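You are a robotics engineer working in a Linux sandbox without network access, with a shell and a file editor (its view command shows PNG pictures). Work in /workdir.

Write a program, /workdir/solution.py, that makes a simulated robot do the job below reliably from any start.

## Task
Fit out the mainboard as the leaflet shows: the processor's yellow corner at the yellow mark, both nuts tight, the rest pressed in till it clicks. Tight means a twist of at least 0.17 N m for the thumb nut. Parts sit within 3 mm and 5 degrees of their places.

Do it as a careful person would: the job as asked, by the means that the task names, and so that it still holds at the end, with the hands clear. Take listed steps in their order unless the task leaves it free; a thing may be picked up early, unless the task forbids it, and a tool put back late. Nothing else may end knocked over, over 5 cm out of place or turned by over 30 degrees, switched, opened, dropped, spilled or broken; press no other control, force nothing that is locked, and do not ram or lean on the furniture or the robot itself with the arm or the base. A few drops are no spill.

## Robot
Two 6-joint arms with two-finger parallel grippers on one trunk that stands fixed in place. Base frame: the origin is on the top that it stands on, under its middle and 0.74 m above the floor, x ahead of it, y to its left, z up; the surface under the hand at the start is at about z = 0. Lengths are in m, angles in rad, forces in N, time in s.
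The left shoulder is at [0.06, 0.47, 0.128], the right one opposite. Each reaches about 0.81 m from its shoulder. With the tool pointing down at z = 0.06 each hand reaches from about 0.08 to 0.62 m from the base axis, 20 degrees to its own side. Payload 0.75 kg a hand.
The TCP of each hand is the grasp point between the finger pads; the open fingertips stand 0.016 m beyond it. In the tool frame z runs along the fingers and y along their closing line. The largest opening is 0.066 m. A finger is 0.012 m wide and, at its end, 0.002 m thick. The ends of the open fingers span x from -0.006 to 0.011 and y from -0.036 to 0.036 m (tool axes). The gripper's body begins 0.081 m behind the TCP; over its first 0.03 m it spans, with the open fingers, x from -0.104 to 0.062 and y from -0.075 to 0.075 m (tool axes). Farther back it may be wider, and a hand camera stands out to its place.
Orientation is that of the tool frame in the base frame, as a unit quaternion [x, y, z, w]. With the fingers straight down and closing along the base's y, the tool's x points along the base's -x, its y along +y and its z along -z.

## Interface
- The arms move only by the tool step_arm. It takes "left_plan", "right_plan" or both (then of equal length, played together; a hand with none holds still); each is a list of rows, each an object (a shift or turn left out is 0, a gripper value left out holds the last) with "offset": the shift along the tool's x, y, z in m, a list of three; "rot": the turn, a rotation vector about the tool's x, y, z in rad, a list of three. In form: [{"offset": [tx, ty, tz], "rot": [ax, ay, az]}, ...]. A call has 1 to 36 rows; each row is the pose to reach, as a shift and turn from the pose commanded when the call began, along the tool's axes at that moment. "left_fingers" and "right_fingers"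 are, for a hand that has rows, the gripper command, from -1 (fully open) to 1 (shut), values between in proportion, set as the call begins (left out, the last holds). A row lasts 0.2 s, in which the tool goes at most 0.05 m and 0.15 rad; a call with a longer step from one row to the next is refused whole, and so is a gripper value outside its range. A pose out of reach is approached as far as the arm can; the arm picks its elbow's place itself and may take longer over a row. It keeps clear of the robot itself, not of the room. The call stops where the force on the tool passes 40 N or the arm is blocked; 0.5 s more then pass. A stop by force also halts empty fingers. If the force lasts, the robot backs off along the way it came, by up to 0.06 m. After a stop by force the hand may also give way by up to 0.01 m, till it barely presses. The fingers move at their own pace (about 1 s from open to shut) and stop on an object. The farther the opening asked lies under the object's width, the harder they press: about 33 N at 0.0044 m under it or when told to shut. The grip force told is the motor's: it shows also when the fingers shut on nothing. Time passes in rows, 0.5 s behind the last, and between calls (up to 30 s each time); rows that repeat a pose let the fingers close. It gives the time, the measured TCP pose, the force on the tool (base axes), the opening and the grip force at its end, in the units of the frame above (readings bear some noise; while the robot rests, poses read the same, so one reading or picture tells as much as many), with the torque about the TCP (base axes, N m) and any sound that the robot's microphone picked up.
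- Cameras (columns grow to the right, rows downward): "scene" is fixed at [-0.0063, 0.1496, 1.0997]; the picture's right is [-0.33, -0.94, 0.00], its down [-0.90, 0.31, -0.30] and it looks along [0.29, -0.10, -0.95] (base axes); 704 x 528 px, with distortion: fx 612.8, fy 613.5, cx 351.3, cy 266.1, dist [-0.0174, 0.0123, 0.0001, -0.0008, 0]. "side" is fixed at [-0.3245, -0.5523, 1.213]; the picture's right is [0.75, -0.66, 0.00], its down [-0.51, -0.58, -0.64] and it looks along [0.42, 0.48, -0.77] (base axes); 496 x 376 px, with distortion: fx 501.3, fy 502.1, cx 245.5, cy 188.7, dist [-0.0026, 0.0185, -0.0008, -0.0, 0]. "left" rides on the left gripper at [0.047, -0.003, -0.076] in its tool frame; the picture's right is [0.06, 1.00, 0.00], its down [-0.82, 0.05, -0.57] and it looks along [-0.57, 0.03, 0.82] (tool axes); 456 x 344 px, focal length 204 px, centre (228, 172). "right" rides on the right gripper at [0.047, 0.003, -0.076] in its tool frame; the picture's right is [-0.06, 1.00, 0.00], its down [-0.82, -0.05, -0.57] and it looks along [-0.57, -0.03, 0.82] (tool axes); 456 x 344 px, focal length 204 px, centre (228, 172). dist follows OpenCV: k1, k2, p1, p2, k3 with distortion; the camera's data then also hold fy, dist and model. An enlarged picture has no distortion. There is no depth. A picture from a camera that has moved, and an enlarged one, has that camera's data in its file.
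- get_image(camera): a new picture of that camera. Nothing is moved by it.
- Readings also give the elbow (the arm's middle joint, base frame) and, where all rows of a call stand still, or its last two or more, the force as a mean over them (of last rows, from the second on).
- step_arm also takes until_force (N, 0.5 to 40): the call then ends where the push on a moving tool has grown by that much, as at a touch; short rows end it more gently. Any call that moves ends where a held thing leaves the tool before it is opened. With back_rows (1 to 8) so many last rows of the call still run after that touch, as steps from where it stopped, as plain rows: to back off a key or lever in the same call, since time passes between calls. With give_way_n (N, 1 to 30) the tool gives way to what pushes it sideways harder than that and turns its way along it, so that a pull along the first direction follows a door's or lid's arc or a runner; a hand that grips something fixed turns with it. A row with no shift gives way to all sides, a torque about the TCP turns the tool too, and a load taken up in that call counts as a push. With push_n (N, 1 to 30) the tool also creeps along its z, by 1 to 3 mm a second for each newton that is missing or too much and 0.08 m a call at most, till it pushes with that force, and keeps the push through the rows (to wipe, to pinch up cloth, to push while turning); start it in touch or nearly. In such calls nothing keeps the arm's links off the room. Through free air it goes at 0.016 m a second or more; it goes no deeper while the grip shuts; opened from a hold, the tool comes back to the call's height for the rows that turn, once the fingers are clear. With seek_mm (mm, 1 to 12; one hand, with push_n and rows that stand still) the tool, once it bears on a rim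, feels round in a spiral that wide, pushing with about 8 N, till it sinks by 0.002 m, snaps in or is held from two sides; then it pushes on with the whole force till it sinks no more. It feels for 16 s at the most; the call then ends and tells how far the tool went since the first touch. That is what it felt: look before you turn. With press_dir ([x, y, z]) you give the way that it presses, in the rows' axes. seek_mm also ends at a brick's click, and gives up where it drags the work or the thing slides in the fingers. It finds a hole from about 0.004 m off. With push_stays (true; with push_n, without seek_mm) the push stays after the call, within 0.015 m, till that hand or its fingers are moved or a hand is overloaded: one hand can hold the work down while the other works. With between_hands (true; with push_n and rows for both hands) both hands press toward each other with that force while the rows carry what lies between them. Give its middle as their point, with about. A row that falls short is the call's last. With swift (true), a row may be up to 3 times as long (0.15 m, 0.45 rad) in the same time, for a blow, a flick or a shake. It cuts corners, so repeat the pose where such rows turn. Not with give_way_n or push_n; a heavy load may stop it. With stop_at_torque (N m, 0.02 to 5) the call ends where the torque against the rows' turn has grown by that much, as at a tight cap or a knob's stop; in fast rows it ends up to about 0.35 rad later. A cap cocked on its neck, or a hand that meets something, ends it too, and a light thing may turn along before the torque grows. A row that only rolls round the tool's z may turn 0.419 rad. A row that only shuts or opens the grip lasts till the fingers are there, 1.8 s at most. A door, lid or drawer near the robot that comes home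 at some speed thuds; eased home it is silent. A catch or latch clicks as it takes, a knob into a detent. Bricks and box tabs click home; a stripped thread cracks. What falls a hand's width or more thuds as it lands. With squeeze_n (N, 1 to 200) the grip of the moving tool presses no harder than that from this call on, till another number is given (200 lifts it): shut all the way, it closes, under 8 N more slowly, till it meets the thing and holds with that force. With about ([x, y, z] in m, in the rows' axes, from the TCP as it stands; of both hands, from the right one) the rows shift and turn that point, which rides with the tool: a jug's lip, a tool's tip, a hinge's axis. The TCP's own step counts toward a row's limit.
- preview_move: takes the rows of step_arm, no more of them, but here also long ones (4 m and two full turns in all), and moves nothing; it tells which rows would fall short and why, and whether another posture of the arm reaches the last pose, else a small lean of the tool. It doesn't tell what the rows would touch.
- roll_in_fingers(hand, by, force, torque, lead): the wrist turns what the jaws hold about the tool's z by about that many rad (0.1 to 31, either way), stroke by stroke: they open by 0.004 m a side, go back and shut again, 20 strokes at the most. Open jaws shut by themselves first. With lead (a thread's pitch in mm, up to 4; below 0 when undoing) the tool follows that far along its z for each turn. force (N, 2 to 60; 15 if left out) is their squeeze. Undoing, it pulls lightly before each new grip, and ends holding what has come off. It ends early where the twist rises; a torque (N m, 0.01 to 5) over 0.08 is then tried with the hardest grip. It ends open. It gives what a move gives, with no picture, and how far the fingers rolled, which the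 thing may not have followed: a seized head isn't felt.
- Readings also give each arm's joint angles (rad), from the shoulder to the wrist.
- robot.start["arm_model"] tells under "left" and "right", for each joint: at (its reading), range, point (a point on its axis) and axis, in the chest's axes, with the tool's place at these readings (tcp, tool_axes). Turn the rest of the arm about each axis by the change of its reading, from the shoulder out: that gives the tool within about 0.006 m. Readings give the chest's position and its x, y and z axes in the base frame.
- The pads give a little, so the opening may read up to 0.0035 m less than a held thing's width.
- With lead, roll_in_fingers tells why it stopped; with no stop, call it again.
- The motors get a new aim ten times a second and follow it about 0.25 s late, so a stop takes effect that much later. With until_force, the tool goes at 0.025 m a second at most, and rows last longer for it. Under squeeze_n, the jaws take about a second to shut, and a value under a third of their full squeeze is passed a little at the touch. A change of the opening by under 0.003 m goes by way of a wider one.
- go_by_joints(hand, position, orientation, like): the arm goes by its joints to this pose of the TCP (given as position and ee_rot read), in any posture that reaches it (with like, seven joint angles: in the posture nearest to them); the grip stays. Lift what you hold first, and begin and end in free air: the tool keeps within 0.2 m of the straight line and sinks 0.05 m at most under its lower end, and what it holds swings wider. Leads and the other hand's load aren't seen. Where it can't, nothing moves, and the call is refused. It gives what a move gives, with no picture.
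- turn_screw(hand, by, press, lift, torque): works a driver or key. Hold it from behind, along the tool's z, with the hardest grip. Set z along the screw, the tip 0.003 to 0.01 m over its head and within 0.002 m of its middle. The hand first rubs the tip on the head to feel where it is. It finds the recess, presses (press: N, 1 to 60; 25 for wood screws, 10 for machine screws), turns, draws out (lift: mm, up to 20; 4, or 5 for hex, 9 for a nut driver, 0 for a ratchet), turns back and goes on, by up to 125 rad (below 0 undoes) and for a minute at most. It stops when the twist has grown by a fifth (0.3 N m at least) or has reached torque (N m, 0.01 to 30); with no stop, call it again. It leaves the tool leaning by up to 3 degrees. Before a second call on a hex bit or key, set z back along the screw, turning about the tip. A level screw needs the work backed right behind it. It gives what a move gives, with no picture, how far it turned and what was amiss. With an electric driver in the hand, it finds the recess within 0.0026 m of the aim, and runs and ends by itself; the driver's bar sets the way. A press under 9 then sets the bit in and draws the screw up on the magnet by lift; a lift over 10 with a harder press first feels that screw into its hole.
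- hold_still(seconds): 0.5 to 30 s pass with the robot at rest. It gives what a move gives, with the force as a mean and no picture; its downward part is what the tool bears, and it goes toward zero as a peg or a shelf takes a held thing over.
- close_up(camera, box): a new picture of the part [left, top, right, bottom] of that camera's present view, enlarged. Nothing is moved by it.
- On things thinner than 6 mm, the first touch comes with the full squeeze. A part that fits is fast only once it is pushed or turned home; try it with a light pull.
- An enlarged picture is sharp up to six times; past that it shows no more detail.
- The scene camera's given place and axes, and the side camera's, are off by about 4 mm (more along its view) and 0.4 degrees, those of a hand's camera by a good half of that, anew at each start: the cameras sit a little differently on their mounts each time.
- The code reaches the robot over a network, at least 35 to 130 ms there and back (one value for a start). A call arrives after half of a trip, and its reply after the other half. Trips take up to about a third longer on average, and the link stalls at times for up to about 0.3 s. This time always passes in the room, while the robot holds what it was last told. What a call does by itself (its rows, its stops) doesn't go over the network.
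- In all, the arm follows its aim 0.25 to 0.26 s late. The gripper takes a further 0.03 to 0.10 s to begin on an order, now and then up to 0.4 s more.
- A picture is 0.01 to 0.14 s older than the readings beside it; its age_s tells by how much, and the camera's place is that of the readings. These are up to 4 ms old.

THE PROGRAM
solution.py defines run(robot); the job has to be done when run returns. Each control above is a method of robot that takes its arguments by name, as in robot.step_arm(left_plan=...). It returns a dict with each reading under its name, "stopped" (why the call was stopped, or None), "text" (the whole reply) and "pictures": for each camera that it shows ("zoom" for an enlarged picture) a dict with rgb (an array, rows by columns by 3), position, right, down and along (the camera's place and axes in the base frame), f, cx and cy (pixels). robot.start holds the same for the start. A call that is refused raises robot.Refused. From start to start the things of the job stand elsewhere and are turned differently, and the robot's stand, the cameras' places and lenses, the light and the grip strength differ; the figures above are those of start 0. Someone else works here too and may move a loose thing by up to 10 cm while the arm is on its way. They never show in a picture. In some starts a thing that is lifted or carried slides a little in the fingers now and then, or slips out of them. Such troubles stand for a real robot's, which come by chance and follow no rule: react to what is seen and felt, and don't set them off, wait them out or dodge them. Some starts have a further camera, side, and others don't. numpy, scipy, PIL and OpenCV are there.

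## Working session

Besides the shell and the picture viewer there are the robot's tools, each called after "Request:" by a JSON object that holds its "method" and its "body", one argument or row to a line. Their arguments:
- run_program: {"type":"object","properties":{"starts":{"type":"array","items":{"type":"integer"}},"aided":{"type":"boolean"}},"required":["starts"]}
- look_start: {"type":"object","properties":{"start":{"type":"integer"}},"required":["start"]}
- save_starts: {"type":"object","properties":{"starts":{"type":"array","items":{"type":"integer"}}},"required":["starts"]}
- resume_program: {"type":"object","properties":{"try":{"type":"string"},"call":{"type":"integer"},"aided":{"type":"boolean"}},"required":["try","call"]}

Start 0 reads:
time: 0.0
left_position: [0.2657, 0.3574, 0.3392]
left_ee_rot: [0.0, 1.0, 0.003, -0.007]
left_force: [0.3, 0.4, 1.2]
left_torque: [0.03, 0.0, 0.03]
left_opening: 0.066
left_grip_force: 0.0
left_joint angles: [0.499, -0.335, 0.0, 1.538, 0.002, 1.955, 0.499]
left_elbow: [0.0231, 0.49, 0.4311]
right_position: [0.3946, -0.469, 0.2022]
right_ee_rot: [-0.004, 1.0, -0.001, -0.009]
right_force: [0.6, 0.3, 0.9]
right_torque: [-0.04, 0.0, 0.02]
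right_opening: 0.066
right_grip_force: 0.1
right_joint angles: [0.003, -0.065, 0.0, 1.733, -0.002, 1.492, -0.005]
right_elbow: [0.1, -0.4699, 0.431]
chest position: [0.0, -0.0002, 0.1279]
chest axes: [[1.0, 0.0, 0.0], [0.0, 1.0, 0.0], [0.0, 0.0, 1.0]]
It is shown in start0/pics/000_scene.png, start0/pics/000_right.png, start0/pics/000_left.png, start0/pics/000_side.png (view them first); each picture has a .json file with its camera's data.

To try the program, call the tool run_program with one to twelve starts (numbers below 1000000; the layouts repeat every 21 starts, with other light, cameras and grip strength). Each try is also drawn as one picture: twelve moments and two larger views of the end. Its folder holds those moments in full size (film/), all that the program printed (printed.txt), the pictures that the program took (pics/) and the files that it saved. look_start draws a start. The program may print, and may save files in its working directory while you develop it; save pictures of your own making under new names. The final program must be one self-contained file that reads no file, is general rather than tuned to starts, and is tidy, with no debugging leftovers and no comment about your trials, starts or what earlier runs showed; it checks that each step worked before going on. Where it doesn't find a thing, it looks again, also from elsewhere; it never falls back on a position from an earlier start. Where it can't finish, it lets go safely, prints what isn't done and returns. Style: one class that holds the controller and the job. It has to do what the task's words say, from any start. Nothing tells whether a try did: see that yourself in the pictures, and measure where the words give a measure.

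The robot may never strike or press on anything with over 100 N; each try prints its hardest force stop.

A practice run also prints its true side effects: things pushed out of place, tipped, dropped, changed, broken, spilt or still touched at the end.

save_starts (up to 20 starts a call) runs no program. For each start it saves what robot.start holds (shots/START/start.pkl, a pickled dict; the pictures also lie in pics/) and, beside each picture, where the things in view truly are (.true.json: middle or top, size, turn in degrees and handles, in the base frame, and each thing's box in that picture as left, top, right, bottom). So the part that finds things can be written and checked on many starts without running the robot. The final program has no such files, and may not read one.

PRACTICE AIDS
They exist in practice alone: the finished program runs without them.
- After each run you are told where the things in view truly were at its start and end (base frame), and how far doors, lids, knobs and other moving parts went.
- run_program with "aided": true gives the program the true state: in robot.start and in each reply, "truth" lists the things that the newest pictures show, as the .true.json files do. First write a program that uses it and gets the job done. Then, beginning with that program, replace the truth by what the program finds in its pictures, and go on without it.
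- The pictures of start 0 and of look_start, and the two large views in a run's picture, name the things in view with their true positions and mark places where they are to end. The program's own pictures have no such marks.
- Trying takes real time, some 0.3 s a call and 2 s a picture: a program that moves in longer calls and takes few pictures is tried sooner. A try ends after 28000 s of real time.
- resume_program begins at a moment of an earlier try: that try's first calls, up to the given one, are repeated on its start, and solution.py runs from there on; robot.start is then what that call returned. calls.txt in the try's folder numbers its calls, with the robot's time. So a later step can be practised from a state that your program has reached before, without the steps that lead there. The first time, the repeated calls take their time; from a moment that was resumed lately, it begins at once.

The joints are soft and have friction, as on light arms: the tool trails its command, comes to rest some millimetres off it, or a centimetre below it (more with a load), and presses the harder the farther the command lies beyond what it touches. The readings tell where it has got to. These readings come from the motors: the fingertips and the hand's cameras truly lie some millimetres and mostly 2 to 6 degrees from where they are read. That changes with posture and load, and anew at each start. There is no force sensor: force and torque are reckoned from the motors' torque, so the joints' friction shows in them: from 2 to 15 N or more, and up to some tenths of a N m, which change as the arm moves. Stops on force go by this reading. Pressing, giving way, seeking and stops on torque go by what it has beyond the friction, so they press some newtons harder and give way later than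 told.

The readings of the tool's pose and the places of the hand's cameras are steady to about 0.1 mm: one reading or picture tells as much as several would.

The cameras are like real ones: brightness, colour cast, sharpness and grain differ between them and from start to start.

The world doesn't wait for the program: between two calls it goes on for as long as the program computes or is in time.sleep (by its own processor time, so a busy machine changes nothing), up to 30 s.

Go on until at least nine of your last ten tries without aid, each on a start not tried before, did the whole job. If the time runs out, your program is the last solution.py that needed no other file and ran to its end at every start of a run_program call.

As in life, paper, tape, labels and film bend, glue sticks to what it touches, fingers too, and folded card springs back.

```bash
cd /workdir; ls -laR . | head -50; for f in start0/pics/*.json; do echo $f; cat $f; echo; done; nproc; free -g; python3 -c "import cv2, scipy, numpy, sys; print(cv2.__version__, scipy.__version__, numpy.__version__, sys.version)"; pip list 2>/dev/null
```

```text
.:
total 16
drwxr-xr-x  4 agent agent 4096 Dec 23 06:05 .
drwxr-xr-x 22 root  root  4096 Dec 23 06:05 ..
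drwxr-xr-x  2 agent agent 4096 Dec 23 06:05 pics
drwxr-xr-x  3 agent agent 4096 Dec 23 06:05 start0

./pics:
total 8
drwxr-xr-x 2 agent agent 4096 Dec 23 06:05 .
drwxr-xr-x 4 agent agent 4096 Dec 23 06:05 ..

./start0:
total 12
drwxr-xr-x 3 agent agent 4096 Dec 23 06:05 .
drwxr-xr-x 4 agent agent 4096 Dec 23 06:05 ..
drwxr-xr-x 2 agent agent 4096 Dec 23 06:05 pics

./start0/pics:
total 1244
drwxr-xr-x 2 agent agent   4096 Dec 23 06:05 .
drwxr-xr-x 3 agent agent   4096 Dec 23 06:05 ..
-rw-r--r-- 1 agent agent    197 Jan  1  1970 000_left.json
-rw-r--r-- 1 agent agent 235736 Jan  1  1970 000_left.png
-rw-r--r-- 1 agent agent    200 Jan  1  1970 000_right.json
-rw-r--r-- 1 agent agent 232687 Jan  1  1970 000_right.png
-rw-r--r-- 1 agent agent    278 Jan  1  1970 000_scene.json
-rw-r--r-- 1 agent agent 470323 Jan  1  1970 000_scene.png
-rw-r--r-- 1 agent agent    275 Jan  1  1970 000_side.json
-rw-r--r-- 1 agent agent 304669 Jan  1  1970 000_side.png
start0/pics/000_left.json
{"position": [0.2191, 0.3548, 0.415], "right": [-0.0575, 0.9983, 0.0061], "down": [0.8247, 0.0441, 0.5638], "along": [0.5626, 0.0374, -0.8258], "f": 203.5, "cx": 228.0, "cy": 172.0, "age_s": 0.023}
start0/pics/000_right.json
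{"position": [0.3501, -0.467, 0.2786], "right": [0.0544, 0.9985, -0.0031], "down": [0.8279, -0.0434, 0.5591], "along": [0.5581, -0.0329, -0.8291], "f": 203.5, "cx": 228.0, "cy": 172.0, "age_s": 0.033}
start0/pics/000_scene.json
{"position": [-0.0063, 0.1496, 1.0997], "right": [-0.3278, -0.9447, 0.0], "down": [-0.9003, 0.3124, -0.3031], "along": [0.2863, -0.0993, -0.953], "f": 612.8, "cx": 351.3, "cy": 266.1, "fy": 613.5, "dist": [-0.0174, 0.0123, 0.0001, -0.0008, 0], "model": "radial", "age_s": 0.035}
start0/pics/000_side.json
{"position": [-0.3245, -0.5523, 1.213], "right": [0.7487, -0.663, 0.0], "down": [-0.5099, -0.5758, -0.6391], "along": [0.4237, 0.4785, -0.7691], "f": 501.3, "cx": 245.5, "cy": 188.7, "fy": 502.1, "dist": [-0.0026, 0.0185, -0.0008, -0.0, 0], "model": "radial", "age_s": 0.018}
2
               total        used        free      shared  buff/cache   available
Mem:               3           0           3           0           0           3
Swap:              0           0           0
4.12.0 1.16.1 2.3.5 3.13.15 (main, Aug  5 2026, 12:25:43) [GCC 15.3.0]
```

View /workdir/start0/pics/000_scene.png

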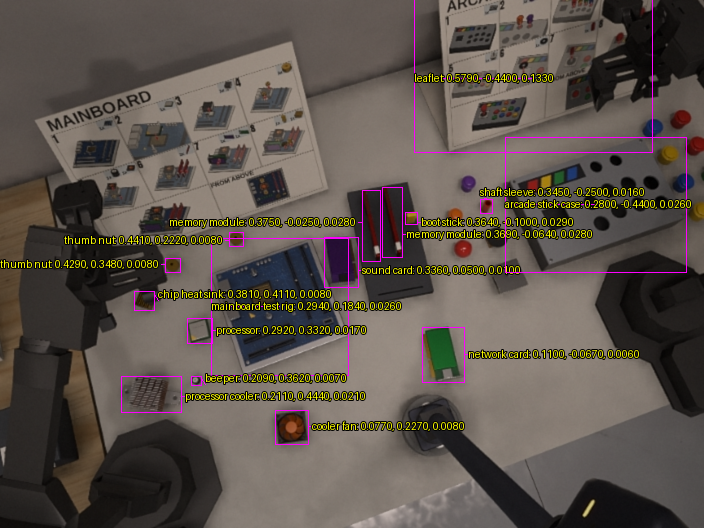

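View /workdir/start0/pics/000_right.png

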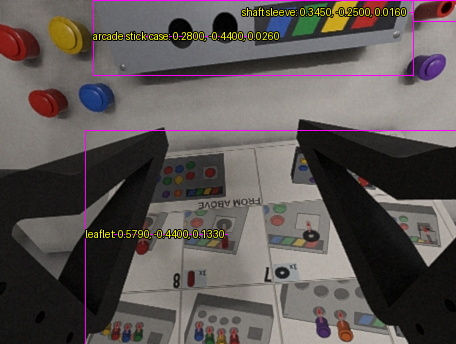

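View /workdir/start0/pics/000_left.png

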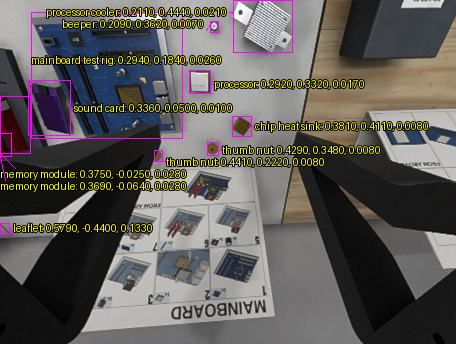

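View /workdir/start0/pics/000_side.png

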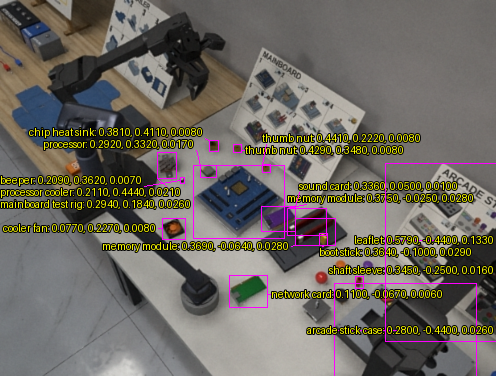

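Request:
{"method": "save_starts", "body": {
  "starts": [0,1,2,3,4,5,6,7,8,9,10,11,12,13,14,15,16,17,18,19]
}}

```text
shots/0: start.pkl, pics/000_scene.true.json, pics/000_right.true.json, pics/000_left.true.json, pics/000_side.true.json
shots/1: start.pkl, pics/000_scene.true.json, pics/000_right.true.json, pics/000_left.true.json, pics/000_side.true.json
shots/2: start.pkl, pics/000_scene.true.json, pics/000_right.true.json, pics/000_left.true.json, pics/000_side.true.json
shots/3: start.pkl, pics/000_scene.true.json, pics/000_right.true.json, pics/000_left.true.json, pics/000_side.true.json
shots/4: start.pkl, pics/000_scene.true.json, pics/000_right.true.json, pics/000_left.true.json, pics/000_side.true.json
shots/5: start.pkl, pics/000_scene.true.json, pics/000_right.true.json, pics/000_left.true.json, pics/000_side.true.json
shots/6: start.pkl, pics/000_scene.true.json, pics/000_right.true.json, pics/000_left.true.json, pics/000_side.true.json
shots/7: start.pkl, pics/000_scene.true.json, pics/000_right.true.json, pics/000_left.true.json, pics/000_side.true.json
shots/8: start.pkl, pics/000_scene.true.json, pics/000_right.true.json, pics/000_left.true.json, pics/000_side.true.json
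shots/9: start.pkl, pics/000_scene.true.json, pics/000_right.true.json, pics/000_left.true.json, pics/000_side.true.json
shots/10: start.pkl, pics/000_scene.true.json, pics/000_right.true.json, pics/000_left.true.json, pics/000_side.true.json
shots/11: start.pkl, pics/000_scene.true.json, pics/000_right.true.json, pics/000_left.true.json, pics/000_side.true.json
shots/12: start.pkl, pics/000_scene.true.json, pics/000_right.true.json, pics/000_left.true.json, pics/000_side.true.json
shots/13: start.pkl, pics/000_scene.true.json, pics/000_right.true.json, pics/000_left.true.json, pics/000_side.true.json
shots/14: start.pkl, pics/000_scene.true.json, pics/000_right.true.json, pics/000_left.true.json, pics/000_side.true.json
shots/15: start.pkl, pics/000_scene.true.json, pics/000_right.true.json, pics/000_left.true.json, pics/000_side.true.json
shots/16: start.pkl, pics/000_scene.true.json, pics/000_right.true.json, pics/000_left.true.json, pics/000_side.true.json
shots/17: start.pkl, pics/000_scene.true.json, pics/000_right.true.json, pics/000_left.true.json, pics/000_side.true.json
shots/18: start.pkl, pics/000_scene.true.json, pics/000_right.true.json, pics/000_left.true.json, pics/000_side.true.json
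shots/19: start.pkl, pics/000_scene.true.json, pics/000_right.true.json, pics/000_left.true.json, pics/000_side.true.json
```

```bash
cd /workdir; cat > solution.py <<'E'
import numpy as np, pickle
from PIL import Image
def run(robot):
    s=robot.start
    print({k:v for k,v in s.items() if k!='pictures'})
    n=0
    for box in ([30,30,330,255],[40,100,160,190],[110,80,230,170],[190,50,310,140],[60,150,180,240],[130,130,250,220],[200,110,320,200],[200,150,320,240],[200,230,370,380],[330,170,450,300]):
        r=robot.close_up(camera='scene',box=box)
        p=r['pictures']['zoom']
        print(p['rgb'].shape,{k:v for k,v in p.items() if k!='rgb'})
    print(r['text'])
E
```

```text
(no output)
```

Request:
{"method": "run_program", "body": {
  "starts": [0],
  "aided": true
}}

```text
start 0: the program ran to its end; ended at 1 s after 10 calls; force stops 0; side effects: none; picture: runs/002_start0/film.png
truly, at the start (base frame, m): mainboard test rig middle [0.294, 0.184, 0.026], turned -88.0 degrees; processor middle [0.292, 0.332, 0.017], turned -93.0 degrees; processor cooler middle [0.211, 0.444, 0.021], turned -27.0 degrees; thumb nut middle [0.429, 0.348, 0.008], turned 150.0 degrees; thumb nut middle [0.441, 0.222, 0.008], turned -19.0 degrees; cooler fan middle [0.077, 0.227, 0.008], turned -102.0 degrees; memory module middle [0.375, -0.025, 0.028], turned -98.0 degrees; memory module middle [0.369, -0.064, 0.028], turned -98.0 degrees; network card middle [0.11, -0.067, 0.006], turned -9.0 degrees; sound card middle [0.336, 0.05, 0.01], turned -10.0 degrees; chip heat sink middle [0.381, 0.411, 0.008], turned -124.0 degrees; boot stick middle [0.364, -0.1, 0.029], turned -98.0 degrees; beeper middle [0.209, 0.362, 0.007], turned 166.0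 degrees; arcade stick case middle [0.28, -0.44, 0.026], turned -90.0 degrees; leaflet middle [0.579, -0.44, 0.133], turned -90.0 degrees; shaft sleeve middle [0.345, -0.25, 0.016], turned -90.0 degrees
truly, at the end (base frame, m): mainboard test rig middle [0.294, 0.184, 0.026], turned -88.0 degrees; processor middle [0.292, 0.332, 0.017], turned -93.0 degrees; processor cooler middle [0.211, 0.444, 0.021], turned -27.0 degrees; thumb nut middle [0.429, 0.348, 0.008], turned 150.0 degrees; thumb nut middle [0.441, 0.222, 0.008], turned -19.0 degrees; cooler fan middle [0.077, 0.227, 0.008], turned -102.0 degrees; memory module middle [0.375, -0.025, 0.028], turned -98.0 degrees; memory module middle [0.369, -0.064, 0.028], turned -98.0 degrees; network card middle [0.11, -0.067, 0.006], turned -9.0 degrees; sound card middle [0.336, 0.05, 0.01], turned -10.0 degrees; chip heat sink middle [0.381, 0.411, 0.008], turned -124.0 degrees; boot stick middle [0.364, -0.1, 0.029], turned -98.0 degrees; beeper middle [0.209, 0.362, 0.007], turned 166.0 degrees; arcade stick case middle [0.28, -0.44, 0.026], turned -90.0 degrees; leaflet middle [0.579, -0.44, 0.133], turned -90.0 degrees; shaft sleeve middle [0.345, -0.25, 0.016], turned -90.0 degrees
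array([-0.3278, -0.9447,  0.    ]), 'down': array([-0.9003,  0.3124, -0.3031]), 'along': array([ 0.2863, -0.0993, -0.953 ]), 'f': 1424.5, 'cx': 751.5, 'cy': 550.5, 'age_s': 0.048}
(525, 704, 3) {'position': array([-0.0063,  0.1496,  1.0997]), 'right': array([-0.3278, -0.9447,  0.    ]), 'down': array([-0.9003,  0.3124, -0.3031]), 'along': array([ 0.2863, -0.0993, -0.953 ]), 'f': 3557.4, 'cx': 1814.1, 'cy': 966.5, 'age_s': 0.025}
(525, 704, 3) {'position': array([-0.0063,  0.1496,  1.0997]), 'right': array([-0.3278, -0.9447,  0.    ]), 'down': array([-0.9003,  0.3124, -0.3031]), 'along': array([ 0.2863, -0.0993, -0.953 ]), 'f': 3557.4, 'cx': 1406.2, 'cy': 1082.2, 'age_s': 0.025}
(525, 704, 3) {'position': array([-0.0063,  0.1496,  1.0997]), 'right': array([-0.3278, -0.9447,  0.    ]), 'down': array([-0.9003,  0.3124, -0.3031]), 'along': array([ 0.2863, -0.0993, -0.953 ]), 'f': 3557.4, 'cx': 940.8, 'cy': 1256.4, 'age_s': 0.049}
(525, 704, 3) {'position': array([-0.0063,  0.1496,  1.0997]), 'right': array([-0.3278, -0.9447,  0.    ]), 'down': array([-0.9003,  0.3124, -0.3031]), 'along': array([ 0.2863, -0.0993, -0.953 ]), 'f': 3563.8, 'cx': 1699.6, 'cy': 676.4, 'age_s': 0.025}
(525, 704, 3) {'position': array([-0.0063,  0.1496,  1.0997]), 'right': array([-0.3278, -0.9447,  0.    ]), 'down': array([-0.9003,  0.3124, -0.3031]), 'along': array([ 0.2863, -0.0993, -0.953 ]), 'f': 3567.0, 'cx': 1291.8, 'cy': 793.0, 'age_s': 0.049}
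(525, 704, 3) {'position': array([-0.0063,  0.1496,  1.0997]), 'right': array([-0.3278, -0.9447,  0.    ]), 'down': array([-0.9003,  0.3124, -0.3031]), 'along': array([ 0.2863, -0.0993, -0.953 ]), 'f': 3567.0, 'cx': 883.8, 'cy': 909.2, 'age_s': 0.049}
(525, 704, 3) {'position': array([-0.0063,  0.1496,  1.0997]), 'right': array([-0.3278, -0.9447,  0.    ]), 'down': array([-0.9003,  0.3124, -0.3031]), 'along': array([ 0.2863, -0.0993, -0.953 ]), 'f': 3570.3, 'cx': 884.3, 'cy': 676.6, 'age_s': 0.049}
(525, 704, 3) {'position': array([-0.0063,  0.1496,  1.0997]), 'right': array([-0.3278, -0.9447,  0.    ]), 'down': array([-0.9003,  0.3124, -0.3031]), 'along': array([ 0.2863, -0.0993, -0.953 ]), 'f': 2145.3, 'cx': 584.2, 'cy': 126.1, 'age_s': 0.049}
(525, 704, 3) {'position': array([-0.0063,  0.1496,  1.0997]), 'right': array([-0.3278, -0.9447,  0.    ]), 'down': array([-0.9003,  0.3124, -0.3031]), 'along': array([ 0.2863, -0.0993, -0.953 ]), 'f': 2473.0, 'cx': 195.6, 'cy': 387.8, 'age_s': 0.049}
4.04 times; it has an f, cx and cy of its own
```

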